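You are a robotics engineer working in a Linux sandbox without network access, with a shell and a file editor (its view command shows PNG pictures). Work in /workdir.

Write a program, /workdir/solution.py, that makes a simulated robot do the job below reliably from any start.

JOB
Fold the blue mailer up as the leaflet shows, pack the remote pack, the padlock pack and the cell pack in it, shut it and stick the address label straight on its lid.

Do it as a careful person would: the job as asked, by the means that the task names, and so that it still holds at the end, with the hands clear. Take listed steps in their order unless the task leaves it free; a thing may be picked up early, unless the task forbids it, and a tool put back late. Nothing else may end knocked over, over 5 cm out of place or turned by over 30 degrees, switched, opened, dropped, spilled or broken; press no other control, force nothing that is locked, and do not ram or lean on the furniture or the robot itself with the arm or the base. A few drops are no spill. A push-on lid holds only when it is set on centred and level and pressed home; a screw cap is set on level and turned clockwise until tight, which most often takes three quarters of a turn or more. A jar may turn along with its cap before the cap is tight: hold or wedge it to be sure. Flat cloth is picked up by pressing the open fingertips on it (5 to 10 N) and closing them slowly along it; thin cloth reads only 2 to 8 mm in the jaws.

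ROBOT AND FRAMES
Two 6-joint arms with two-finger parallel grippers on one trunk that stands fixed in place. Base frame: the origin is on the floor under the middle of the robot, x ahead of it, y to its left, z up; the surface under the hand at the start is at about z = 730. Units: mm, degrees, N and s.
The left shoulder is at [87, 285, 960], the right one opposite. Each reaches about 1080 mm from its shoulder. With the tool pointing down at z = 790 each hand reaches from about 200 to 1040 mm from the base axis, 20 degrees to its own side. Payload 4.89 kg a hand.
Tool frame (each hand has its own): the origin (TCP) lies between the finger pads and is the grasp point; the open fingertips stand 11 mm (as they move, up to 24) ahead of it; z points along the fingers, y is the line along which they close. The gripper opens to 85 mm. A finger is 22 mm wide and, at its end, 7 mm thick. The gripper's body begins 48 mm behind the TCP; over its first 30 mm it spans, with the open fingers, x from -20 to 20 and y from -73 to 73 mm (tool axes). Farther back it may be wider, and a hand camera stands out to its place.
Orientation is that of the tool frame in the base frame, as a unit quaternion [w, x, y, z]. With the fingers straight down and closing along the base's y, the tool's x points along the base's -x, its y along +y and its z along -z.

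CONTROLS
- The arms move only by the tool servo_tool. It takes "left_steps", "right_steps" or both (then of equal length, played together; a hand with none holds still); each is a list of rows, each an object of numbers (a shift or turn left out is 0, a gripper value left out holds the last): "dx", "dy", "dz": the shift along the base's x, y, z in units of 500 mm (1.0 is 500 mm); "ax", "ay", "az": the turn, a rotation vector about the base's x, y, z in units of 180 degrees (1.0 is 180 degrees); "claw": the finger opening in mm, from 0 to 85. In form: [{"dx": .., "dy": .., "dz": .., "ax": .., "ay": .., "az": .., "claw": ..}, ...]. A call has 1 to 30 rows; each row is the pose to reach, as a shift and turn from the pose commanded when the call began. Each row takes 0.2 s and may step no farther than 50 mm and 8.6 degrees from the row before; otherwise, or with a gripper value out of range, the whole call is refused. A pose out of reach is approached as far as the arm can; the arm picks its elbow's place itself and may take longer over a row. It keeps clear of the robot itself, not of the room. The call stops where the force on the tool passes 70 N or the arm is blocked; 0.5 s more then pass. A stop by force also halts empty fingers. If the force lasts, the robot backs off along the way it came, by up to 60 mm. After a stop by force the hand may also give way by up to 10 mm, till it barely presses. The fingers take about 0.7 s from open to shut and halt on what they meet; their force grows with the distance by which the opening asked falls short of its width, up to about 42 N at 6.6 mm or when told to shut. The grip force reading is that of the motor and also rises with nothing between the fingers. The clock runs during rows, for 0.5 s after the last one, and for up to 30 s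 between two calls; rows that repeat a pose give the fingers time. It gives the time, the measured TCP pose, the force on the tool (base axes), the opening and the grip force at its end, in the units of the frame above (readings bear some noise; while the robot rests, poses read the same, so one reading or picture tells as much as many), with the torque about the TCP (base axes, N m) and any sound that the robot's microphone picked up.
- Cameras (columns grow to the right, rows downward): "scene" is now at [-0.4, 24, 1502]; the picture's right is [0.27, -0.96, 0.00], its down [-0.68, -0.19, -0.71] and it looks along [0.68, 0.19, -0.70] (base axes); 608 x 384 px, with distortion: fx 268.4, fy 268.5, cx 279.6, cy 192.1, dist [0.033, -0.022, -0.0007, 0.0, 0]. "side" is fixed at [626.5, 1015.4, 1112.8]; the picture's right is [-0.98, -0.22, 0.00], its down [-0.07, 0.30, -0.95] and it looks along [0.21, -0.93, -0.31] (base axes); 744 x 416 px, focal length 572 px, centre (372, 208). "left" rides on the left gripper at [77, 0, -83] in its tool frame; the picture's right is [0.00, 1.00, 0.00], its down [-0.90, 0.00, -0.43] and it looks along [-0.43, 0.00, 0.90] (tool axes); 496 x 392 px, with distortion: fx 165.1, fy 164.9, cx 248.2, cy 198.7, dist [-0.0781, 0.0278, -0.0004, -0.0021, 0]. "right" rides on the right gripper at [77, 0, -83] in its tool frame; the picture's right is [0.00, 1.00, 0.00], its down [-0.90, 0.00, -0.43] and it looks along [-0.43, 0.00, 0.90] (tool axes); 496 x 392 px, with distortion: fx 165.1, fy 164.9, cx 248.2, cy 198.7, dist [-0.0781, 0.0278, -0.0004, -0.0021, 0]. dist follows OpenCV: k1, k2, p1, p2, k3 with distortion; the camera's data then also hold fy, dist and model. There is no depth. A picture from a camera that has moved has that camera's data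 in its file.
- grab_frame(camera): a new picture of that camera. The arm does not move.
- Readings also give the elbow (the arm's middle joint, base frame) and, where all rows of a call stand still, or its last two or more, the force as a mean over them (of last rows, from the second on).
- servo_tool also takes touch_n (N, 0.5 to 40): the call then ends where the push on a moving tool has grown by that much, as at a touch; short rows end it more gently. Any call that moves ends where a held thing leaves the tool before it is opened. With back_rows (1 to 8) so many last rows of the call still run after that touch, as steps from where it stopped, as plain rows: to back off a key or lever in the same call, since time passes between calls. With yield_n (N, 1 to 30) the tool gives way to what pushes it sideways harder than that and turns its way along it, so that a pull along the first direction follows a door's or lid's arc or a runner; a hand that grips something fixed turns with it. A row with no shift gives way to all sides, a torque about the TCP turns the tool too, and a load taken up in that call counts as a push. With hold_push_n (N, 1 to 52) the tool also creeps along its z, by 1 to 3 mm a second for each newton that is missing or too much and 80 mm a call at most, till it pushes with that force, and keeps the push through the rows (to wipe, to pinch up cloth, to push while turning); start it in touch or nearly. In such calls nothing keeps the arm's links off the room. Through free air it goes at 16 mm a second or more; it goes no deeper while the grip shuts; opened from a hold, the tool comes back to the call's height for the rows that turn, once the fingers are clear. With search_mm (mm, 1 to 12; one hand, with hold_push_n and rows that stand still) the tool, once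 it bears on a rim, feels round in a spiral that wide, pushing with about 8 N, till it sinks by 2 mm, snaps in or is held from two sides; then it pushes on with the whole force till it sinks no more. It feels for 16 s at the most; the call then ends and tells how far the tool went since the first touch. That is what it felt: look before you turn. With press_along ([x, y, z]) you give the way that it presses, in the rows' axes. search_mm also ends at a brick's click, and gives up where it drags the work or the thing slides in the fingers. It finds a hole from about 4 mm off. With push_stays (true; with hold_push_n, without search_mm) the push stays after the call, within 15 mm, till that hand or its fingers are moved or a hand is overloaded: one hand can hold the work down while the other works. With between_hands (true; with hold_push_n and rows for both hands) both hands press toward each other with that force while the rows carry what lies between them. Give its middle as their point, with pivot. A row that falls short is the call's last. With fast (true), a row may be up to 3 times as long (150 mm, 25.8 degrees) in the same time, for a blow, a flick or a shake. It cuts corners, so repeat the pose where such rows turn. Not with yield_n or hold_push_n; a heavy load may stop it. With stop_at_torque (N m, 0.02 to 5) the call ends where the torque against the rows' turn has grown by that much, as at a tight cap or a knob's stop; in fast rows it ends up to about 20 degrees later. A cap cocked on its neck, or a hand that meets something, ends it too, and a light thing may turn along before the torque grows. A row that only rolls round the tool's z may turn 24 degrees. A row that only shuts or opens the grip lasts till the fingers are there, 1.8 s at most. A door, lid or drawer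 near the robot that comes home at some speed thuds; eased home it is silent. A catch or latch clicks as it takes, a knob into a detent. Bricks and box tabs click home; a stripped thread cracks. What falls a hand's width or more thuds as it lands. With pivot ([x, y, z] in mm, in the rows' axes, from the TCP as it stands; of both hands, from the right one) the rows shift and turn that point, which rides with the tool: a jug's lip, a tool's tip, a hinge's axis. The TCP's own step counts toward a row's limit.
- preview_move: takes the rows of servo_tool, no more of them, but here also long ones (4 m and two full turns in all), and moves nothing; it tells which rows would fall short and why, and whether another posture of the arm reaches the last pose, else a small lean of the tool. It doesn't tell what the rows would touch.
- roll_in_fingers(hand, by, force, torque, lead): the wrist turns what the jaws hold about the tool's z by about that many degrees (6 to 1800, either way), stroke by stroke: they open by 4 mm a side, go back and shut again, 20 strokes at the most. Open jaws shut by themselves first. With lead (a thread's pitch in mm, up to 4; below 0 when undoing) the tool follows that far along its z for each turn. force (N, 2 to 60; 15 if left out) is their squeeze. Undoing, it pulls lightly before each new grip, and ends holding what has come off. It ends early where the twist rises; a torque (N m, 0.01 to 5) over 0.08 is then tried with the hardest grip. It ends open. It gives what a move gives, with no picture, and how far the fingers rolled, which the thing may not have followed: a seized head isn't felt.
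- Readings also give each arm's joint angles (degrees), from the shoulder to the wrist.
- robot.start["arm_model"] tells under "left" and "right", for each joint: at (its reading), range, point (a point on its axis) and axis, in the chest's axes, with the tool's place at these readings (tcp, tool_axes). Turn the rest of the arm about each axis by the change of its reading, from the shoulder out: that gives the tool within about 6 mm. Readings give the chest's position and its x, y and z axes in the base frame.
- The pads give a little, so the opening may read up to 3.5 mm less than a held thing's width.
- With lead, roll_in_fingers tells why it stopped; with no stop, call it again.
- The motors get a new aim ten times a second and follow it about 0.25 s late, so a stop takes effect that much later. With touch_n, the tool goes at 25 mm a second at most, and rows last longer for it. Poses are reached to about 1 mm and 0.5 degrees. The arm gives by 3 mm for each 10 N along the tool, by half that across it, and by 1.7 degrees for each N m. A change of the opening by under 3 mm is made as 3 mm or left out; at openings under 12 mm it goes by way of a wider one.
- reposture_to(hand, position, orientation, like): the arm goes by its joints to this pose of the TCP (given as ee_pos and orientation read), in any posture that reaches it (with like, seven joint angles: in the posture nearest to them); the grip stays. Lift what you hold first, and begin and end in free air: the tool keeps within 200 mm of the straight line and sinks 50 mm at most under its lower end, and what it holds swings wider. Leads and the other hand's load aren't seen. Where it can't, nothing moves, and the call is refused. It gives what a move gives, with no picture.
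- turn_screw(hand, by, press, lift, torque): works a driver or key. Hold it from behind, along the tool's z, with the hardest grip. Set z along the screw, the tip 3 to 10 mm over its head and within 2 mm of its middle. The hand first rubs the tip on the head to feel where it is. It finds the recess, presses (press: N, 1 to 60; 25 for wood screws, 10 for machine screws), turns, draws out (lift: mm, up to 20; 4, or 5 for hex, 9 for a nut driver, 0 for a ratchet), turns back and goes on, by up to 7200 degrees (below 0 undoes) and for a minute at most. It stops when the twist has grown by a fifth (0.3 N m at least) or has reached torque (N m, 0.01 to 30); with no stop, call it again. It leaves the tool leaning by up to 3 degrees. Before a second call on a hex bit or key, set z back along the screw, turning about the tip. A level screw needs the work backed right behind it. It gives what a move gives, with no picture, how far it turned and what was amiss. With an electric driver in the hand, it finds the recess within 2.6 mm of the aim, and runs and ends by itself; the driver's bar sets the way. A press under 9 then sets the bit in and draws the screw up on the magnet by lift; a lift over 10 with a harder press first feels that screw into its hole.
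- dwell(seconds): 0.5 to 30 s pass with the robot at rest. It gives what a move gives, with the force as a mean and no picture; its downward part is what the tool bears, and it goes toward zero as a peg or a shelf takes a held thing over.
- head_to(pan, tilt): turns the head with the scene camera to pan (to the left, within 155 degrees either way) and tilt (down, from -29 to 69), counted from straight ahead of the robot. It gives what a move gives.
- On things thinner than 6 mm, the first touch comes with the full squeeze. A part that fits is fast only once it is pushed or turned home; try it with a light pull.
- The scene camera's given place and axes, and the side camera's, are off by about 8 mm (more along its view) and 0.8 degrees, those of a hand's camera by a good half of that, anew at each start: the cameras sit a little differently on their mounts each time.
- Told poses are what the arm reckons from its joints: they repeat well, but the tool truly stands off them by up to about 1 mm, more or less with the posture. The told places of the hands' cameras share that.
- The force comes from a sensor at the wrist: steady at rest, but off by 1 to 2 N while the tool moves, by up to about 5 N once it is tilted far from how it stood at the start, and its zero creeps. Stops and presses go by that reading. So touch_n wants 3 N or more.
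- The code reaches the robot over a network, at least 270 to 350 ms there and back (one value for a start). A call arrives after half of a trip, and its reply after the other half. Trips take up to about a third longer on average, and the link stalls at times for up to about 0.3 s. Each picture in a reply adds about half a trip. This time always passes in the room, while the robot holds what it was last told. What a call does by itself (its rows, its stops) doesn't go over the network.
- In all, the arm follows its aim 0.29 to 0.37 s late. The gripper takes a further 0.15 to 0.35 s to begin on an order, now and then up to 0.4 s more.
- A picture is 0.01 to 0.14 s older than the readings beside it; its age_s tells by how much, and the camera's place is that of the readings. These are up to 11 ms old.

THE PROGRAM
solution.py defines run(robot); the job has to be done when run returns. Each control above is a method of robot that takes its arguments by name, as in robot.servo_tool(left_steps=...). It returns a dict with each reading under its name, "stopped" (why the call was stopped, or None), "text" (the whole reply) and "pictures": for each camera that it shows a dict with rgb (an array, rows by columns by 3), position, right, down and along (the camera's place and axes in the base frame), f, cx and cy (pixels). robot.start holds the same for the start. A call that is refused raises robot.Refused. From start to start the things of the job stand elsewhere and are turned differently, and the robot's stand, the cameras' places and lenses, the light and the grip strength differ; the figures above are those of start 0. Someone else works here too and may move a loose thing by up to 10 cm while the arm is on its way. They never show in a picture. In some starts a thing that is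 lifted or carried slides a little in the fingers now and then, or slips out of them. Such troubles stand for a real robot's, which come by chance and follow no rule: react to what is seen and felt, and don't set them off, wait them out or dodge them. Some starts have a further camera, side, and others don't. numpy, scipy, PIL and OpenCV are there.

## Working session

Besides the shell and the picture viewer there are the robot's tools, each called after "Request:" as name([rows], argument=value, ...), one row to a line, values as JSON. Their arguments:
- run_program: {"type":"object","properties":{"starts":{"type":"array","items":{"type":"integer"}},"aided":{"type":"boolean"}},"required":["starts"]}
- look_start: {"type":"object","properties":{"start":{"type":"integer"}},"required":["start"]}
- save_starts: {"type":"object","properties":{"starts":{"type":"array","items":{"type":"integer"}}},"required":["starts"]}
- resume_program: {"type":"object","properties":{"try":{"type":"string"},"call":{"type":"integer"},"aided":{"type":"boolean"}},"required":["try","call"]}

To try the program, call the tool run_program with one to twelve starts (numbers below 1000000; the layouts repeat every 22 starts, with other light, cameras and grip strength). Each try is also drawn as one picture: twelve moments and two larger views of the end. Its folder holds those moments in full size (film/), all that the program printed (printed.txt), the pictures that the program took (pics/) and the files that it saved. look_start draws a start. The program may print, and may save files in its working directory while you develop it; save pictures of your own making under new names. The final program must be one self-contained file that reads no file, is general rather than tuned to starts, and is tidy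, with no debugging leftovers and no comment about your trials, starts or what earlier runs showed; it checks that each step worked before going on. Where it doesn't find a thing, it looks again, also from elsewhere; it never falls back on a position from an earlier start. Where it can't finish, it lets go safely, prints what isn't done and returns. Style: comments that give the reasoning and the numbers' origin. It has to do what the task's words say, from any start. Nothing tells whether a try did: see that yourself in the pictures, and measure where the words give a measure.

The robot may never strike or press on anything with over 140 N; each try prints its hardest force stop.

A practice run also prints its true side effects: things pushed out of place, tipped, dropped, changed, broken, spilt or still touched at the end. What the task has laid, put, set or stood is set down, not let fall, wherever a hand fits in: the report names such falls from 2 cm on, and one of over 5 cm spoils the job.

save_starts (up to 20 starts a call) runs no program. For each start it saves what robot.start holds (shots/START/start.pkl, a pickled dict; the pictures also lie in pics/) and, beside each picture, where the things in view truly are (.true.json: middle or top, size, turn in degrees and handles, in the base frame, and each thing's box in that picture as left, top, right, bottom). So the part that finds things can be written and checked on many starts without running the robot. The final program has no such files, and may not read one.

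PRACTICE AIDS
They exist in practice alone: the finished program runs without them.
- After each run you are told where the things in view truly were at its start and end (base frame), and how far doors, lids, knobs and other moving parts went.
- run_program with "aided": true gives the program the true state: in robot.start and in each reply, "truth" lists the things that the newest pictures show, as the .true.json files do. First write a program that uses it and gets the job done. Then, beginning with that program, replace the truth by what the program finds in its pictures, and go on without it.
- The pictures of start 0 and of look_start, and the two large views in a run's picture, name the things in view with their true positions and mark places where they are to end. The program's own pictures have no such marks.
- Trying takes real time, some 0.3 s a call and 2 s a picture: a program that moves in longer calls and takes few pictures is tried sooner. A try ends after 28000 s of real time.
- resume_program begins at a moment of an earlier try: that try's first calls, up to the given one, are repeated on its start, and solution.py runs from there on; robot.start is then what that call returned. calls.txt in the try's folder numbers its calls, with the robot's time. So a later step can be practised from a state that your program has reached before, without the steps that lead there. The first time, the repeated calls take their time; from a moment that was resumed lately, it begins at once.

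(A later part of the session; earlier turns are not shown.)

```bash
cd /workdir; sed -n '/^class Table/,/def locate/p' p/2_vision.py; cat w/t3.py
```

```text
class Table:
    """The table seen from above, in cells of 2 mm: its front edge and what lies on it."""

    CELL = 2.0

    def __init__(self, views, blank):
        self.edge, self.yaw = self.front_edge(views, blank)
        self.frame = Frame(dict(x=self.edge, y=blank['y'], yaw=self.yaw))
        # As deep as the arms reach, and wide enough for everything that lies round the blank.
        self.u, self.v = np.arange(0, 470, self.CELL), np.arange(-720, 420, self.CELL)
        u, v = np.meshgrid(self.u, self.v, indexing='ij')
        self.cells = np.stack([u, v, 0 * u], -1) @ self.frame.R.T + self.frame.p

    @staticmethod
    def front_edge(views, blank):
        """The line in front of the blank's middle at which the yellow of the top ends: its x and its turn."""
        x, y = np.meshgrid(np.arange(blank['x'] - 260, blank['x'] - 30), np.arange(-330, 300, 6.), indexing='ij')
        best = -np.inf, None
        for yaw in np.arange(-8, 8.1, .5):
            points = np.stack([x - y * sind(yaw), y + blank['y'], 0 * x + TABLE], -1)
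            yellow = np.array([view.at(view.rgb[..., 1] - view.rgb[..., 2], points) for view in views])
            rise = np.nan_to_num(np.clip(yellow[:, 6:] - yellow[:, :-6], -25, 25))
            # The mailer's own rim is such a rise too; leave out whatever is blue.
            rise[np.nan_to_num(np.minimum(yellow[:, 6:], yellow[:, :-6])) < -3] = 0
            score = cv2.GaussianBlur(rise.sum(axis=(0, 2))[:, None], (0, 0), 2).ravel()
            if score.max() > best[0]:
                best = score.max(), (x[np.argmax(score) + 3, 0], yaw)
        return best[1]

    def from_above(self, images, views, height=0):
        """Each image's values over the cells, raised to this height."""
        return np.array([view.at(image, self.cells + (0, 0, height)) for image, view in zip(images, views)])

    def map(self, views, known):
        """Mark what is on the table besides the known (shape, state) things: `low` wherever the steepest view
        shows no bare wood, `tall` where that patch is wider than a lead's plug. A grey case lit by the table
        has the wood's hue at a third of its brightness, so deep shadow has to count as a thing too."""
        images = []
        for view in views:
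            r, g, b = (cv2.GaussianBlur(c, (0, 0), .7) for c in relative_colours(view, self))
            # Sunlit wood burns out, first in red and then in green; white paper would by then be burnt in blue too.
            g = np.where((view.rgb[..., 1] > 248) & (view.rgb[..., 2] < 238), np.maximum(g, b), g)
            r = np.where(view.rgb[..., 0] > 248, np.maximum(r, g), r)
            dark = np.maximum(.45, .7 * cv2.morphologyEx(g, cv2.MORPH_CLOSE, disc(3)))      # or a thin dark line
            other = np.float32((np.abs(b - r) > .22 * g) | (np.abs(g - r) > .17 * g) | (g < dark))
            other[cv2.dilate(view.mask([f for shape, state in known for f in shape.faces(state)]), disc(3)) > 0] = -9
            images.append(other)
        values = self.from_above(images, views)
        slant = np.array([np.linalg.norm(self.cells - view.told[0], axis=2) / (view.told[0][2] - TABLE)
                          for view in views])
        steepest = np.take_along_axis(values, np.argmin(np.where(values >= 0, slant, 99), axis=0)[None], axis=0)[0]
        unseen = np.isnan(values).all(axis=0)
        self.low = (steepest > .45) | unseen
        solid = cv2.morphologyEx(np.uint8(self.low), cv2.MORPH_CLOSE, disc(4 / self.CELL))
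        self.tall = cv2.morphologyEx(solid, cv2.MORPH_OPEN, disc(16 / self.CELL)) > 0

    def under(self, shape, state, margin=0):
        """The cells that a thing covers, and so many mm round it."""
        mask = np.zeros(self.cells.shape[:2], np.uint8)
        for face, R, p in shape.faces(state):
            cv2.fillPoly(mask, [np.int32(np.round(self.index(face.outline @ R.T + p)[:, ::-1]))], 1)
        return cv2.dilate(mask, disc(margin / self.CELL)) > 0

    def index(self, points):
        return (((points - self.frame.p) @ self.frame.R)[..., :2] - (self.u[0], self.v[0])) / self.CELL

    def distance(self, mask, points):
        """How far each point is, seen from above, from the nearest marked cell."""
        field = np.minimum(cv2.distanceTransform(np.uint8(~mask), cv2.DIST_L2, 3), 1000) * self.CELL
        i, j = np.moveaxis(np.int32(np.clip(np.round(self.index(points)), 0, vec(*mask.shape) - 1)), -1, 0)
        return field[i, j]

    def find(self, block, colour, views, lifted=0):
        """Where on the whole table a block of this colour lies: its state and how sure that is (0 to 1)."""
        values = self.from_above([np.minimum(shade_of(colour, view, self), 1) for view in views], views,
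                                 lifted + block.size[2])
        top = np.nansum(values, axis=0) / np.maximum(np.isfinite(values).sum(axis=0), 1.5)
        # Blobs of about a pack's size; cables and plugs are too thin and the leaflet is too wide.
        blobs = cv2.GaussianBlur(top, (0, 0), 13 / self.CELL) - cv2.GaussianBlur(top, (0, 0), 45 / self.CELL)
        tries = []
        while len(tries) < 8 and not any(sure > .75 for _, sure in tries):
            spot = self.cells[np.unravel_index(np.argmax(blobs), blobs.shape)]
            blobs[np.linalg.norm(self.cells - spot, axis=2) < 45] = -1
            tries.append(self.locate(block, colour, views, dict(x=spot[0], y=spot[1], z=lifted, yaw=0), 21))
        return max(tries, key=lambda t: t[1])

    def locate(self, block, colour, views, state, radius):
exec(open('/workdir/w/rp.py').read())
from multiprocessing import Pool
def one(r):
    try:
        im=mapim(replay(r),1)
    except Exception as e:
        print(r,repr(e)); im=np.zeros((235,570,3),np.uint8)
    cv2.putText(im,r[9:],(5,225),0,.6,(0,255,0),2); return cv2.copyMakeBorder(im,0,4,0,4,0,value=(0,0,255))
R=[d.split('/')[-1] for a in sys.argv[1:] for d in sorted(glob.glob(f'/workdir/runs/{a}_start*'))]
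with Pool(4) as p: sheet(p.map(one,R),4)
```

View /workdir/runs/060_start129/film.png

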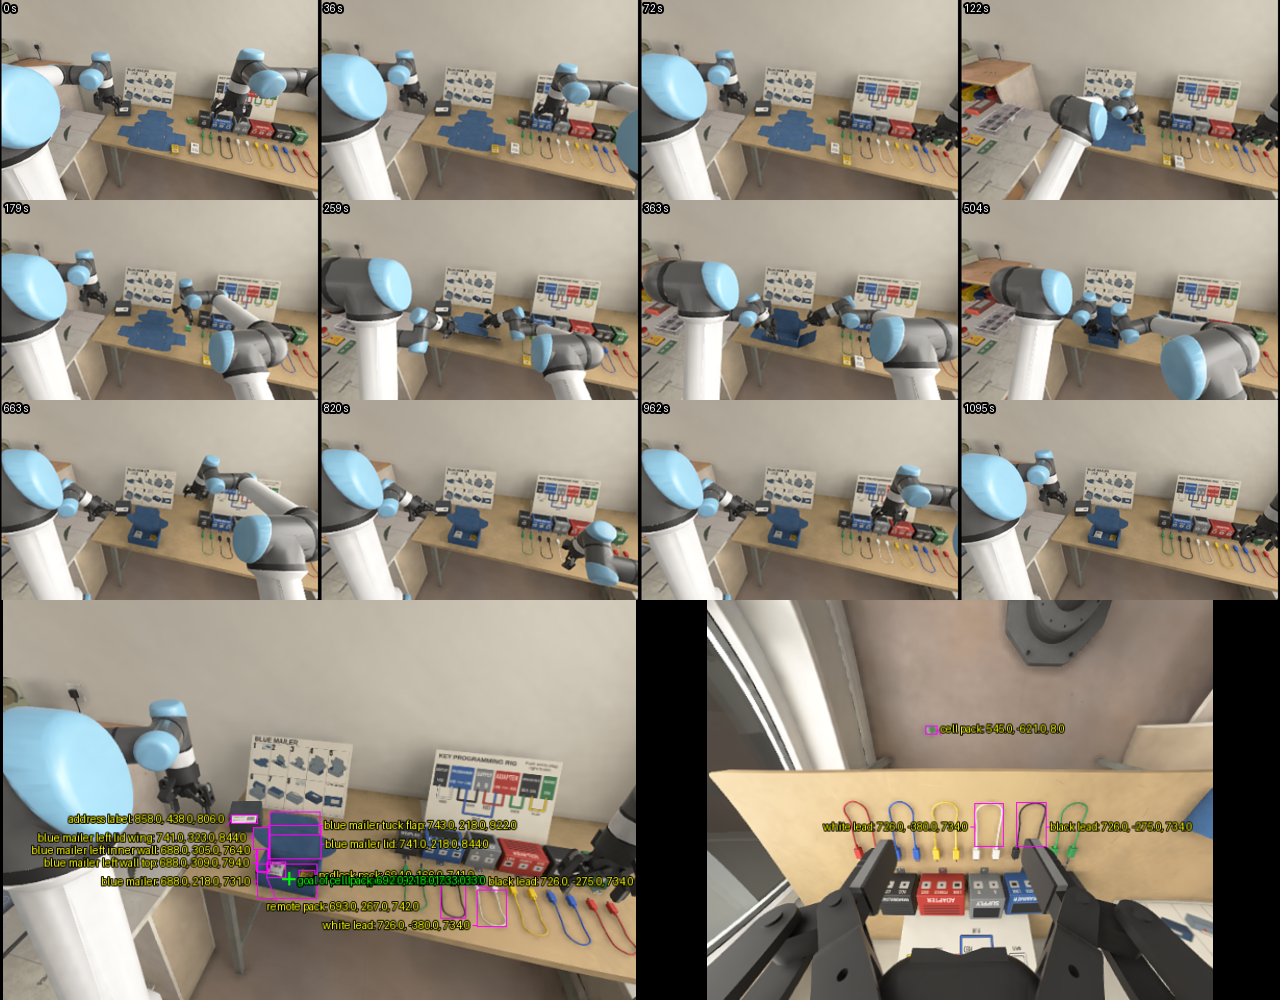

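```bash
cd /workdir; ls; ls p w; wc -l p/*
```

```text
__pycache__
p
pics
runs
shots
solution.py
start0
w
p:
1_geo.py
2_vision.py
3_motion.py
4_scene.py
5_fold.py
6_pack.py
7_label.py
8_run.py

w:
__pycache__
blank.npy
build
ch.py
ch2.py
ch3.py
dev.py
ed.py
final_v1.py
final_v2.py
final_v3.py
fl
lab.py
last
lay.png
lay.py
leaf.png
lg
lib.py
lib0.py
m.jpg
m.png
mont.py
ortho.py
parts.py
rp.py
s1.pk
s104.pk
s120.pk
s120b.pk
s1b.pk
s2.pk
s3.pk
s4.pk
sides.png
sim.py
summ.py
survey.py
t1.py
t10.py
t11.py
t12.py
t2.py
t3.py
t4.py
t5.py
t6.py
t7.py
t7b.py
t8.py
t9.py
tp.py
ts.py
v1.py
v2.py
v3.py
v4.py
v5.py
v6.py
v7.py
v8.py
v9.py
vt.py
x.py
xl.py
  174 p/1_geo.py
  329 p/2_vision.py
  187 p/3_motion.py
  135 p/4_scene.py
  508 p/5_fold.py
  367 p/6_pack.py
  147 p/7_label.py
   36 p/8_run.py
 1883 total
```

```bash
cd /workdir; cat p/6_pack.py
```

```text
# ---------------------------------------------------------------- packing

# Across the mailer, where each pack is set down and where it is then pushed to. The fingers' links keep the
# hand from the side walls. The outer packs end within 74 mm of the middle, as the wings come down at 77.5.
BERTHS = {'remote pack': (28, 50), 'padlock pack': (-28, -53), 'cell pack': (-2, -2)}
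LOW, HIGH = 26, 78      # a carried pack's foot: over the other packs, over the mailer's rim
TILT = 12               # the hand leans this far toward the robot, to clear the raised lid

# Where the right hand passes lower than a pack's top while it folds (u0, u1, v0, v1)
LANES = ((-42, 20, -320, -220), (-30, 100, -258, -100), (100, 195, -275, -100))


def overhead(pose):
    """The pose raised over the tall things, and drawn in, as a stretched arm has no height to spare."""
    p, R, opening = pose
    rise = max(0, TABLE + 150 - p[2])
    return p + rise * np.r_[-R[:2, 2], 1], R, opening


class Grasp:
    """A way to hold a pack: the hand is turned against its length by a multiple of 90 degrees and tilted
    about the closing line, which keeps the pads flat on its sides. With a skew, the hand comes down turned
    by that much more, and the shutting fingers turn the light pack square to them."""

    def __init__(self, name, hand, turn, tilt, skew=0):
        self.name, self.hand, self.turn, self.tilt, self.skew = name, hand, turn, tilt, skew
        self.width = PACKS[name][0].size[turn % 180 == 0]
        self.span = (self.width + 22 * sind(abs(skew))) / cosd(skew)    # what the 22 mm wide fingers have to pass
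        self.open, self.shut = min(self.span + 14, 85), self.width - 2.5    # the lightest grip that the jaws have

    def pose(self, state, opening, lift=0, back=0):
        """With the fingers' lowest corner 4 mm over the pack's foot; `back` withdraws along the fingers."""
        return Frame(state).tip((0, 0, 4 + 11 * sind(self.tilt) + lift), rz(self.turn) @ ry(-self.tilt) @ DOWN, opening,
                                (0, 0, back))

    def squared(self, state):
        return {**state, 'yaw': state['yaw'] + self.skew}

    def suits(self, state):
        """Whether the jaws open wide enough, and the camera stays more or less on the robot's side."""
        return self.span < 78 and abs(wrap(state['yaw'] + self.turn + self.skew)) <= 110

    def facing(self, state):
        """A pack lies the same when turned half round: the one of the two states that turns the hand less."""
        return {**state, 'yaw': wrap(state['yaw'] + self.turn, 180) - self.turn}

    def approach(self, state):
        return [self.pose(state, self.open, 25, 45), self.pose(state, self.open, 25), self.pose(state, self.open)]


class Packing:
    """Moving the packs out of the blank's way, and later into the mailer."""

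    def __init__(self, scene, folding):
        self.scene, self.arms, self.folding = scene, scene.arms, folding
        self.taken = None       # the cells that the folding will need
        self.folded = False
        self.bumped = set()     # (pack, turn of the hand) for the grasps that met something
        self.begun = set()      # the packs that have been over the mailer

    # ---- planning

    def choose_home(self):
        """Pick the work place: the front wall over the table's edge, the middle far enough out for the left elbow,
        and, of the places that both hands reach, the one where the blank meets the least."""
        scene, table = self.scene, self.scene.table
        options = []
        for y in (215, 200, 230, 185, 245):
            home = table.frame.state(max(75, 690 - table.edge), y - table.frame.p[1])
            swept = np.any([table.under(MAILER, state, 8) for state in sliding(scene.box, home, 8)], axis=0)
            options.append((np.sum(swept & table.tall) // 30, len(options), home, swept))
        for _, _, scene.home, swept in sorted(options, key=lambda option: option[:2]):
            frame, name = Frame(scene.home), next(iter(PACKS))
            grasp = Grasp(name, RIGHT, 0, TILT)
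            if (self.arms.reaches(RIGHT, [grasp.pose(frame.state(5, BERTHS[name][0]), grasp.shut, HIGH)])
                    and self.arms.reaches(LEFT, [fork(frame, -134, z, 50) for z in (90, 20)])):
                break
        u, v, _ = np.moveaxis(frame.local(table.cells), -1, 0)
        self.taken = np.any([swept] + [(u0 < u) & (u < u1) & (v0 < v) & (v < v1) for u0, u1, v0, v1 in LANES], axis=0)

    def others(self, name, margin=0):
        table = self.scene.table
        return np.any([table.under(PACKS[other][0], state, margin) for other, state in self.scene.packs.items()
                       if other != name] + [np.zeros_like(table.tall)], axis=0)

    def gaps(self, name, poses, box):
        """How near each point of a hand that goes through these poses comes to the tall things (80 mm at most),
        the other packs and, if its state is given, the folded mailer with its raised lid. The packs' places are
        known three times as well as the rest, so a millimetre from them counts as three."""
        table = self.scene.table
        poses = poses[:1] + [pose for a, b in zip(poses, poses[1:]) for pose in between(a, b, rows_needed(a, b, 15, 8))]
        points = np.vstack([hand_points(pose) for pose in poses])
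        height = points[:, 2] - TABLE
        gaps = [np.maximum(table.distance(table.tall, points), height - 80),
                3 * np.maximum(table.distance(self.others(name), points), height - 18)]
        if box:
            u, v, w = Frame(box).local(points).T
            gaps += [np.max([abs(u) - 55, abs(v) - 97, w - 67], axis=0),
                     np.max([abs(u - 56) - 12, abs(v) - 140, w - 225], axis=0)]
        return np.min(gaps, axis=0)

    def route(self, grasp, state, box):
        """The poses that carry a pack low from where it lies to the mailer's right side, round the lid."""
        frame = Frame(box)
        u, v, _ = frame.local(placed(state)[1])
        stops = [frame.state(min(u, 190), -235), frame.state(20, -225)] if u > 60 else []
        stops = [grasp.facing(stop) for stop in stops + [frame.state(5, -165)]]
        return [grasp.pose(stop, grasp.shut, LOW) for stop in [state] + stops]

    def packing_grasp(self, name, state, box, margin):
        """The grasp that takes a pack from here straight into the mailer, if there is one."""
        for turn in sorted((0, 180), key=lambda turn: abs(wrap(state['yaw'] + turn))):
            grasp = Grasp(name, RIGHT, turn, TILT)
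            if (grasp.suits(state) and (name, turn) not in self.bumped
                    and self.gaps(name, grasp.approach(state) + self.route(grasp, state, box), box).min() > margin
                    and self.arms.reaches(RIGHT, grasp.approach(state))):
                return grasp
        return None

    def any_grasps(self, name, state):
        """The grasps that can be made here, the roomiest and plainest first. A steeper tilt reaches farther.
        Once the lid is up, it is in the way of the left forearm."""
        options = []
        for tilt, turn, skew, hand in product((TILT, 25, 35, 44), (0, 180, 90, -90), (0, -20, 20),
                                              (RIGHT,) if self.folded else (RIGHT, LEFT)):
            grasp = Grasp(name, hand, turn, tilt, skew)
            if grasp.suits(state) and (name, turn) not in self.bumped:
                way = grasp.approach(grasp.squared(state))
                want = np.maximum(18 - self.gaps(name, way, self.folded and self.scene.box), 0)
                cost = want.max() + 5 * want.mean() + tilt / 8 + abs(skew) / 8 + 4 * (hand == LEFT) + (turn % 180 > 0)
                options.append((cost, grasp, way))
        for _, grasp, way in sorted(options, key=lambda option: option[0]):
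            if self.arms.reaches(grasp.hand, [overhead(way[0])] + way):
                yield grasp

    def free_places(self, name, blocked, cost):
        """Up to eight states, the cheapest first, in which the pack would lie off the blocked cells with room for
        the fingers. It may overhang the table's edge by 10 mm; to lie on a lead costs dearly."""
        table, (length, width, _) = self.scene.table, PACKS[name][0].size
        blocked = blocked | table.tall | self.others(name, 8)
        leads = cv2.morphologyEx(np.uint8(table.low), cv2.MORPH_CLOSE, disc(30 / table.CELL))
        leads[:4] = 0       # that is the edge itself

        def costs(along_u, along_v):
            kernel = int(along_v / table.CELL) | 1, int(along_u / table.CELL) | 1
            on_blocked, on_leads = (cv2.boxFilter(np.float32(m), -1, kernel, normalize=False) for m in (blocked, leads))
            return np.where((on_blocked > .5) | (table.u[:, None] < along_u / 2 - 10), np.inf, cost + 15 * on_leads)
        field, places = np.array([costs(length, width + 28), costs(width + 28, length) + 20]), []
        while len(places) < 8 and np.isfinite(field.min()):
            k, i, j = np.unravel_index(np.argmin(field), field.shape)
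            places.append((field[k, i, j], table.frame.state(table.u[i], table.v[j], 90 * k)))
            field[k, max(i - 15, 0):i + 16, max(j - 15, 0):j + 16] = np.inf
        return places

    def plan_parking(self, name):
        """A grasp, a carrying height and a place from which the pack can go straight into the mailer: mostly at
        the table's edge, which is bare. The left hand doesn't reach that far, and only brings the pack nearer."""
        scene, table, state = self.scene, self.scene.table, self.scene.packs[name]
        box = self.folded and scene.box

        def from_place(x, y):
            return np.linalg.norm(table.cells[..., :2] - (x, y), axis=2)
        places = self.free_places(name, self.taken, table.u[:, None] + .3 * from_place(state['x'], state['y']))
        places = {RIGHT: [(cost, place) for cost, place in places
                          if self.packing_grasp(name, place, box or scene.home, 8)],
                  LEFT: self.free_places(name, table.under(MAILER, scene.box, 4), from_place(table.edge + 150, 0))}
        for grasp in self.any_grasps(name, state):
            for _, place in places[grasp.hand]:
                place = grasp.facing(place)
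                for lift in (LOW, HIGH + 10):
                    way = [grasp.pose(s, grasp.shut, lift) for s in (grasp.squared(state), place)]
                    # Where the pack lies now, the grasp is as roomy as can be had; so only the rest is judged.
                    onward = between(*way, 6) + grasp.approach(place)[::-1]
                    if self.gaps(name, onward, box).min() > 3:
                        if self.arms.reaches(grasp.hand, way + grasp.approach(place)):
                            return grasp, lift, place
                        break
        raise Trouble(f'there is no way to move the {name} aside')

    # ---- handling

    def seen_from_above(self, grasp):
        """Hover over a pack and measure it again. Returns whether it lay where it was thought to."""
        scene, name, hand = self.scene, grasp.name, grasp.hand
        before = scene.packs[name]
        hover = grasp.approach(grasp.squared(before))[0]
        # Glare may hide a pack from one side, so there are other sides to look from.
        others = [ROOM.tip((before['x'] - 30, before['y'], 130), ry(-20) @ rz(turn) @ DOWN, 85)
                  for turn in (0, 70, -70)]
        for pose in [hover] + others:
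            if pose is hover or self.arms.reaches(hand, [pose]):
                self.travel(hand, pose)
                view = self.arms.view(hand)
                state, sure = max((scene.table.locate(*PACKS[name], [view], before, radius) for radius in (24, 120)),
                                  key=lambda t: t[1])
                if sure > .55:
                    scene.packs[name] = {**state, 'yaw': before['yaw'] + wrap(state['yaw'] - before['yaw'], 180)}
                    if pose is not hover:
                        self.travel(hand, hover)
                    return apart(scene.packs[name], before) < 12
        self.travel(hand, REST[hand])
        scene.find_pack(name)
        return False

    def travel(self, hand, pose):
        """Go over everything on the table, and round the raised lid, to a pose."""
        here = self.arms.aim[hand]
        way = [overhead(here), overhead(pose), pose]
        if self.folded and hand == RIGHT and max(self.scene.frame().local(p[0])[0] for p in (here, pose)) > 40:
            way.insert(1, self.scene.frame().tip((40, -260, 150), ry(-TILT) @ DOWN, pose[2]))
        self.arms.move(hand, way)

    @contextmanager
    def picked(self, grasp, lift, refuge):
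        """Take a pack up. If the work with it goes wrong, it is set down at the refuge and not let fall."""
        arms, name, state = self.arms, grasp.name, grasp.squared(self.scene.packs[grasp.name])
        first, *way = grasp.approach(state)
        arms.move(grasp.hand, first, wait=1)
        if arms.move(grasp.hand, way, step=5, touch_n=6):
            self.bumped.add((name, grasp.turn))
            raise Trouble(f'the fingers came down on something beside the {name}')
        self.bumped.clear()
        arms.move(grasp.hand, grasp.pose(state, grasp.shut), wait=3)
        try:
            self.carry(grasp, [grasp.pose(state, grasp.shut, lift)])
            yield
        except Trouble:
            if self.holds(grasp):
                (x, y, _), R = arms.measured(grasp.hand)
                above = grasp.pose(refuge, grasp.shut, HIGH)
                self.carry(grasp, [(vec(x, y, above[0][2]), R, grasp.shut), above, grasp.pose(refuge, grasp.shut, 12)])
                self.set_down(grasp, refuge)
                self.scene.packs[name] = refuge
            raise

    def holds(self, grasp):
        """Empty jaws reach the opening asked; a pack stops them about 2 mm short of it."""
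        return self.arms.width(grasp.hand) > grasp.shut + .8

    def carry(self, grasp, way):
        self.arms.move(grasp.hand, way, step=25, loaded=True)
        if not self.holds(grasp):
            raise Trouble(f'the {grasp.name} is not in the {NAME[grasp.hand]} hand')

    def set_down(self, grasp, state, narrow=False):
        """Lower till the pack stands, and let go. Returns whether it got all the way down.

        A finger thickens by 0.4 mm with each millimetre from its end. In the narrow gap between two packs the
        fingers therefore stop 5 mm short and barely open, or they would wedge those two apart."""
        arms, (lift, opening) = self.arms, (5, grasp.width + 3) if narrow else (-2, grasp.width + 7)
        arms.move(grasp.hand, grasp.pose(state, grasp.shut, lift), step=4, touch_n=4, loaded=True)
        if arms.tip(grasp.hand)[2] > Frame(state).p[2] + 4 + 11 * sind(grasp.tilt) + 10:
            return False
        arms.grip(grasp.hand, opening, wait=3)
        arms.move(grasp.hand, grasp.pose(state, opening, 30), step=12)
        return True

    def park(self, name):
        scene = self.scene
        grasp, lift, place = self.plan_parking(name)
        self.travel(-grasp.hand, REST[-grasp.hand])
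        if not self.seen_from_above(grasp):
            return
        with self.picked(grasp, lift, grasp.squared(scene.packs[name])):
            self.carry(grasp, [grasp.pose(place, grasp.shut, z) for z in (lift, 12)])
            if not self.set_down(grasp, place):
                raise Trouble(f'the {name} came down on something')
        scene.packs[name] = place
        self.travel(grasp.hand, REST[grasp.hand])

    def make_room(self):
        """Park each pack that lies in the blank's way, or that could not be fetched once the lid is up."""
        scene = self.scene
        if not scene.home:
            self.choose_home()
        for _ in range(10):
            awkward = [name for name, state in scene.packs.items()
                       if (scene.table.under(PACKS[name][0], state) & self.taken).sum() > 12
                       or not self.packing_grasp(name, state, scene.home, 6)]
            if not awkward:
                break
            self.park(min(awkward, key=lambda name: scene.packs[name]['x']))
        else:
            raise Trouble('the packs could not be cleared out of the way')
        for hand in NAME:
            self.travel(hand, REST[hand])

    def seen_inside(self, name, v, radius=24):
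        """A pack's place (u, v) in the mailer, looked for near v; None if it doesn't show there.
        The mailer is measured in the same picture, so that the camera's own error drops out."""
        scene = self.scene
        view = scene.view_from(RIGHT, scene.frame().tip((5, v / 2 - 15, 110), rx(8) @ ry(-TILT) @ DOWN, 85))
        box, share = scene.measure(scene.box, view, blueness(view), ())
        if share > .4:
            scene.box = box
        state, sure = scene.table.locate(*PACKS[name], [view], {**scene.frame().state(5, v), 'z': BOARD}, radius)
        u, v, _ = scene.frame().local(placed(state)[1])
        return (u, v) if sure > .3 and abs(u) < 35 and abs(v) < 72 else None

    def put_in(self, name):
        arms, scene = self.arms, self.scene
        for _ in range(5):
            grasp = self.packing_grasp(name, scene.packs[name], scene.box, 2)
            if not grasp:
                self.park(name)
            elif self.seen_from_above(grasp):
                break
        else:
            raise Trouble(f'the {name} could not be taken')
        with self.picked(grasp, LOW, grasp.facing(scene.frame().state(5, -185))):
            self.carry(grasp, self.route(grasp, scene.packs[name], scene.box)[1:])
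            scene.look(LEFT)
            gate, berth = ({**grasp.facing(scene.frame().state(5, v)), 'z': BOARD} for v in (-165, BERTHS[name][0]))
            self.begun.add(name)
            self.carry(grasp, [grasp.pose(s, grasp.shut, HIGH - BOARD) for s in (gate, berth)])
            if not self.set_down(grasp, berth, narrow=len(scene.packs) == 1):
                raise Trouble(f'the {name} caught on the way into the mailer')
        arms.move(RIGHT, grasp.pose(berth, grasp.width + 7, 80))

    def push_across(self, name, place):
        """Push a pack on to its berth with the shut fingers. The light mailer slides along by up to half of the
        way, so it takes a look after each push. Returns the place where the pack was last seen."""
        arms, goal = self.arms, BERTHS[name][1]
        way = np.sign(goal)
        reach = way * (PACKS[name][0].size[1] / 2 + 12.5)   # a finger's thickness at the height of a pack's top

        def finger(v, z):       # leaning, its tapered back meets the pack 4 degrees askew; the turn makes that good
            return self.scene.frame().tip((np.clip(place[0], -5, 8), v, z), rz(4 * way) @ ry(-TILT) @ DOWN, 0)
        for _ in range(5):
            if not place or way * (goal - place[1]) < 2:
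                break
            start = place[1] - reach - 4 * way
            if abs(start) > 45:     # the fingers' links would meet the wall
                break
            arms.move(RIGHT, [finger(start, 90), finger(start, 40)], wait=3)
            arms.move(RIGHT, finger(start, 10), step=10)
            arms.move(RIGHT, finger(goal - reach, 10), step=5, wait=1)
            arms.move(RIGHT, [finger(goal - 1.3 * reach, 10), finger(goal - 1.3 * reach, 90)])
            place = self.seen_inside(name, goal, 50)
        return place

    def step_aside(self):
        self.arms.move(RIGHT, self.scene.frame().tip((5, -170, 130), ry(-TILT) @ DOWN, 85))

    def stow(self, name):
        first, last = BERTHS[name]
        self.folded = True
        self.folding.bring_home()
        place = None
        if name in self.begun:      # it may have slipped out over the mailer, or caught on an earlier pack
            self.step_aside()
            place = self.seen_inside(name, 0, 75)
            for other in BERTHS:
                if not place and other not in self.scene.packs:
                    self.push_across(other, self.seen_inside(other, BERTHS[other][1]))
            self.step_aside()
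        if not place:
            self.put_in(name)
            place = self.seen_inside(name, first)
        if last != first:
            place = self.push_across(name, place)
        if not place:
            raise Trouble(f'the {name} does not show in the mailer')
        self.step_aside()
        del self.scene.packs[name]
```

```bash
cd /workdir; cat p/4_scene.py p/8_run.py; cat w/rp.py; cat w/v5.py
```

```text
# ---------------------------------------------------------------- the scene

REST = {LEFT: ROOM.tip((620, 480, 260), DOWN, 85), RIGHT: ROOM.tip((580, -450, 260), DOWN, 85)}


def standby(frame, rise=0):
    """A hand's place beside and above the mailer, with all of it in view. It is well in front of the front wall:
    seen edge-on, that wall's brown cut edge would pass for the outline."""
    return frame.tip((-55 - rise / 3, 185 + rise / 2, 205 + rise), rx(-35) @ ry(-20) @ DOWN, 85)


def in_front(frame, rise=0):
    """A closer view of the shut mailer, square to its front and its lid."""
    return frame.tip((-10, 10, 145 + rise), ry(-12) @ DOWN, 85)


class Scene:
    """What is known of the table and the things on it, and the looks that keep it up to date."""

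    def __init__(self, arms):
        self.arms = arms
        self.table = self.box = self.home = None    # home: where the mailer is worked on
        self.packs = {}                             # the states of those that lie on the table

    def frame(self, side=LEFT):
        return Frame(self.box, side)

    def view_from(self, hand, pose):
        self.arms.move(hand, pose)
        return self.arms.view(hand)

    def survey(self):
        """Find the blank, the table's edge, the packs and all else that lies about."""
        arms = self.arms
        arms.move(RIGHT, REST[RIGHT])
        self.find_blank()
        # Seen with the hand turned three ways, the blank tells how each camera sits on its mount.
        blank = Frame({**self.box, 'yaw': 0})
        left = [self.view_from(LEFT, blank.tip((*(45 * heading(turn) + (30, 0)), height), rz(turn) @ DOWN, 85))
                for turn, height in ((-70, 230), (0, 160), (70, 230))]
        far_left = self.view_from(LEFT, ROOM.tip((780, 450, 260), ry(-15) @ DOWN, 85))
        arms.move(LEFT, REST[LEFT])
        right = [self.view_from(RIGHT, ROOM.tip(place, rx(12) @ rz(turn) @ DOWN, 85))
                 for place, turn in (((760, 40, 220), 70), ((780, 20, 200), 0), ((760, 40, 220), -70))]
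        views, free = left + right, dict(x=20, y=20, yaw=10)
        shades = [blueness(view) for view in views]
        self.box, _ = fit(MAILER, self.box, views, shades, free, reaches=(12, 8))
        self.box, share = fit(MAILER, self.box, views, shades, free, [arms.mounts['left'], arms.mounts['right']],
                              reaches=(8, 5, 4, 3, 2, 2))
        if share < .7:
            raise Trouble('the pictures of the blank disagree')
        views += [far_left] + self.views_of_packs()
        self.table = Table(views, self.box)
        for name in PACKS:
            self.find_pack(name, views)
        self.table.map(views, [(MAILER, self.box)] + [(PACKS[name][0], state) for name, state in self.packs.items()])

    def find_blank(self):
        arms = self.arms
        pictures = arms.robot.start['pictures']
        views = [View(camera, pictures[camera], arms.mounts[camera]) for camera in ('scene', 'left')]
        for x, y in ((760, 230), (760, 230), (760, 0), (760, 430)):      # what both hands reach, then beside it
            views = views or [self.view_from(LEFT, ROOM.tip((x - 60, y, 300), DOWN, 85))]
            state, contrast = search(MAILER, dict(x=x, y=y, yaw=0), views, [blueness(view) for view in views], 200,
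                                     range(-48, 49, 6))
            if contrast > .45 and (self.box is None or len(views) == 1):
                self.box = state
                return
            views = None
        raise Trouble('the blue mailer was not found')

    def views_of_packs(self, shift=0):
        """The right hand's views of the far and the near part of the table beside the mailer."""
        return [self.view_from(RIGHT, ROOM.tip((x, y + shift, 230), lean @ DOWN, 85))
                for x, y, lean in ((890, -40, ry(-15) @ rx(10)), (720, -220, np.eye(3)))]

    def find_pack(self, name, views=None):
        """Search the whole table for a pack, in these views or new ones, then from elsewhere."""
        for shift in (0, -80, 40):
            state, sure = self.table.find(*PACKS[name], views or self.views_of_packs(shift))
            if sure > .5:
                self.packs[name] = state
                return
            views = None
        raise Trouble(f'the {name} was not found')

    def let_go(self):
        """Open each hand a little, draw it back along its fingers and lead it out sideways to its rest."""
        arms = self.arms
        for hand in NAME:
            p, R = arms.measured(hand)
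            opening = max(arms.aim[hand][2], min(arms.width(hand) + 20, 85))
            way = [(p - 70 * R[:, 2], R, opening)] if p[2] < TABLE + 200 else []
            if self.box and way:
                frame = self.frame(hand)
                _, v, w = frame.local(way[0][0])
                way.append((way[0][0] + frame.R @ (0, hand * max(200 - v, 0), max(170 - w, 0)), R, opening))
            arms.resync([hand])
            for pose in [(p, R, opening)] + way + [REST[hand]]:
                with suppress(Trouble, arms.robot.Refused):     # each later leg is still worth trying
                    arms.move(hand, pose, step=25, wait=2)

    def look(self, hand, *loose, station=standby):
        """Measure the mailer's place and the angles of the creases named. Returns the view."""
        rise = 0
        for _ in range(5):
            view = self.view_from(hand, station(self.frame(hand), rise))
            shade = blueness(view)
            # Someone may have moved it, and a wrong place still fits in part: so always search as well.
            found, _ = search(MAILER, self.box, [view], [shade], 130 + rise, range(-36, 37, 6))
            guesses = [self.box] + ([found] if apart(found, self.box) > 6 else [])
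            state, share = max((self.measure(guess, view, shade, loose) for guess in guesses), key=lambda t: t[1])
            if share < .4:
                rise = min(rise + 40, 120)
                continue
            moved, self.box = apart(state, self.box), state
            if moved < 40:      # else the hand goes to its new station and looks again
                return view
        raise Trouble('the mailer does not look as it should')

    @staticmethod
    def measure(known, view, shade, loose):
        """The known state with the place and the loose creases as this view shows them, and how well that fits."""
        # The raised lid is a long lever: held rigid, two degrees in its creases would pull the place 5 mm off.
        spread = {**dict(x=10, y=10, yaw=5), **{k: 2 for k in ('back', 'lid') if k in known}, **dict.fromkeys(loose, 6)}
        state = known
        for reaches in ((8, 5, 3), (4, 3, 2, 2)):
            for crease in loose:
                angles = state[crease] + np.arange(-136, 137, 4)
                angles = angles[(angles > (-40 if crease == 'lid' else -5)) & (angles < 96)]
                state = gauge(state, view, shade, crease, angles)
            state, share = fit(MAILER, state, [view], [shade], spread, reaches=reaches)
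        return {**known, **{k: state[k] for k in ('x', 'y', 'yaw', *loose)}}, share


# ---------------------------------------------------------------- the job

def plan(scene, folding, packing, labelling):
    return [('find the things', scene.survey),
            ('clear the work place', packing.make_room),
            ('raise the back and front walls', folding.raise_ends),
            ('fold the right side', folding.fold_right),
            ('fold the left side', folding.fold_left),
            *[(f'pack the {name}', lambda name=name: packing.stow(name)) for name in PACKS],
            ('fold the tuck and the wings', folding.fold_flaps),
            ('shut the lid', folding.shut_lid),
            ('lay the label on the lid', labelling.lay),
            ('press the label down', labelling.press)]


def run(robot):
    scene = Scene(Arms(robot))
    folding = Folding(scene)
    steps = plan(scene, folding, Packing(scene, folding), Labelling(scene))
    for k, (what, step) in enumerate(steps):
        # Each step begins by looking at how things stand, so after a mishap it can simply be begun again.
        # The tries leave room for each of the three packs to slip twice.
        for _ in range(8):
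            try:
                step()
                break
            except (Trouble, robot.Refused) as trouble:
                print(f'Could not {what}: {trouble}.')
                scene.let_go()
        else:
            print('Not done:', '; '.join(what for what, _ in steps[k:]))
            return
    scene.let_go()
    print('The mailer is folded, packed, shut and labelled.')
exec(open('/workdir/w/vt.py').read())
class StubRobot:
    def __init__(s,run): s.start={'pictures':{c:pic(f'/workdir/runs/{run}/pics/000_{c}.png') for c in('scene','left','right')}}
class StubArms:
    def __init__(s,run):
        s.robot=StubRobot(run); s.P=sorted(pics(run).items()); s.mounts={k:np.zeros(6) for k in('left','right','scene')}; s.views=[]
    def move(s,*a,**k): pass
    def view(s,hand):
        n,f=s.P.pop(0); assert NAME[hand] in f,(n,f); s.views.append(View(NAME[hand],pic(f),s.mounts[NAME[hand]])); return s.views[-1]
def replay(run):
    sc=Scene(StubArms(run)); sc.survey(); return sc
def mapim(sc,k=2):
    tb=sc.table; im=np.zeros(tb.low.shape+(3,),np.uint8); im[tb.low]=(90,90,90); im[tb.tall]=(200,200,200); im[tb.under(MAILER,sc.box)]=(255,100,0)
    for n,s in sc.packs.items(): im[tb.under(PACKS[n][0],s)]=(0,200,255)
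    return cv2.resize(im,None,fx=k,fy=k,interpolation=cv2.INTER_NEAREST)[::-1,::-1].copy()
def save_state(sc,f,extra=({}, {}, {})):
    d={a:b for a,b in sc.__dict__.items() if a!='arms'}; t=sc.table; d['table']={**t.__dict__,'frame':dict(x=t.frame.p[0],y=t.frame.p[1],yaw=t.yaw)}
    pickle.dump(([d,*extra,{LEFT:REST[LEFT],RIGHT:REST[RIGHT]},sc.arms.mounts],0,{}, {}),open(f,'wb'))
exec(open('/workdir/w/vt.py').read())
I=[]
for a in sys.argv[1:]:
    r,n=a.split(':'); 
    f=pics(r)[int(n)] if n.isdigit() else sorted(glob.glob(f'/workdir/runs/{r}/film/*'))[int(n[1:])]
    im=cv2.imread(f); im=cv2.resize(im,None,fx=480/im.shape[0],fy=480/im.shape[0],interpolation=cv2.INTER_CUBIC); cv2.putText(im,a,(5,20),0,.6,(0,255,0),2); I.append(im)
sheet(I,2 if len(I)<=4 else 3)
```

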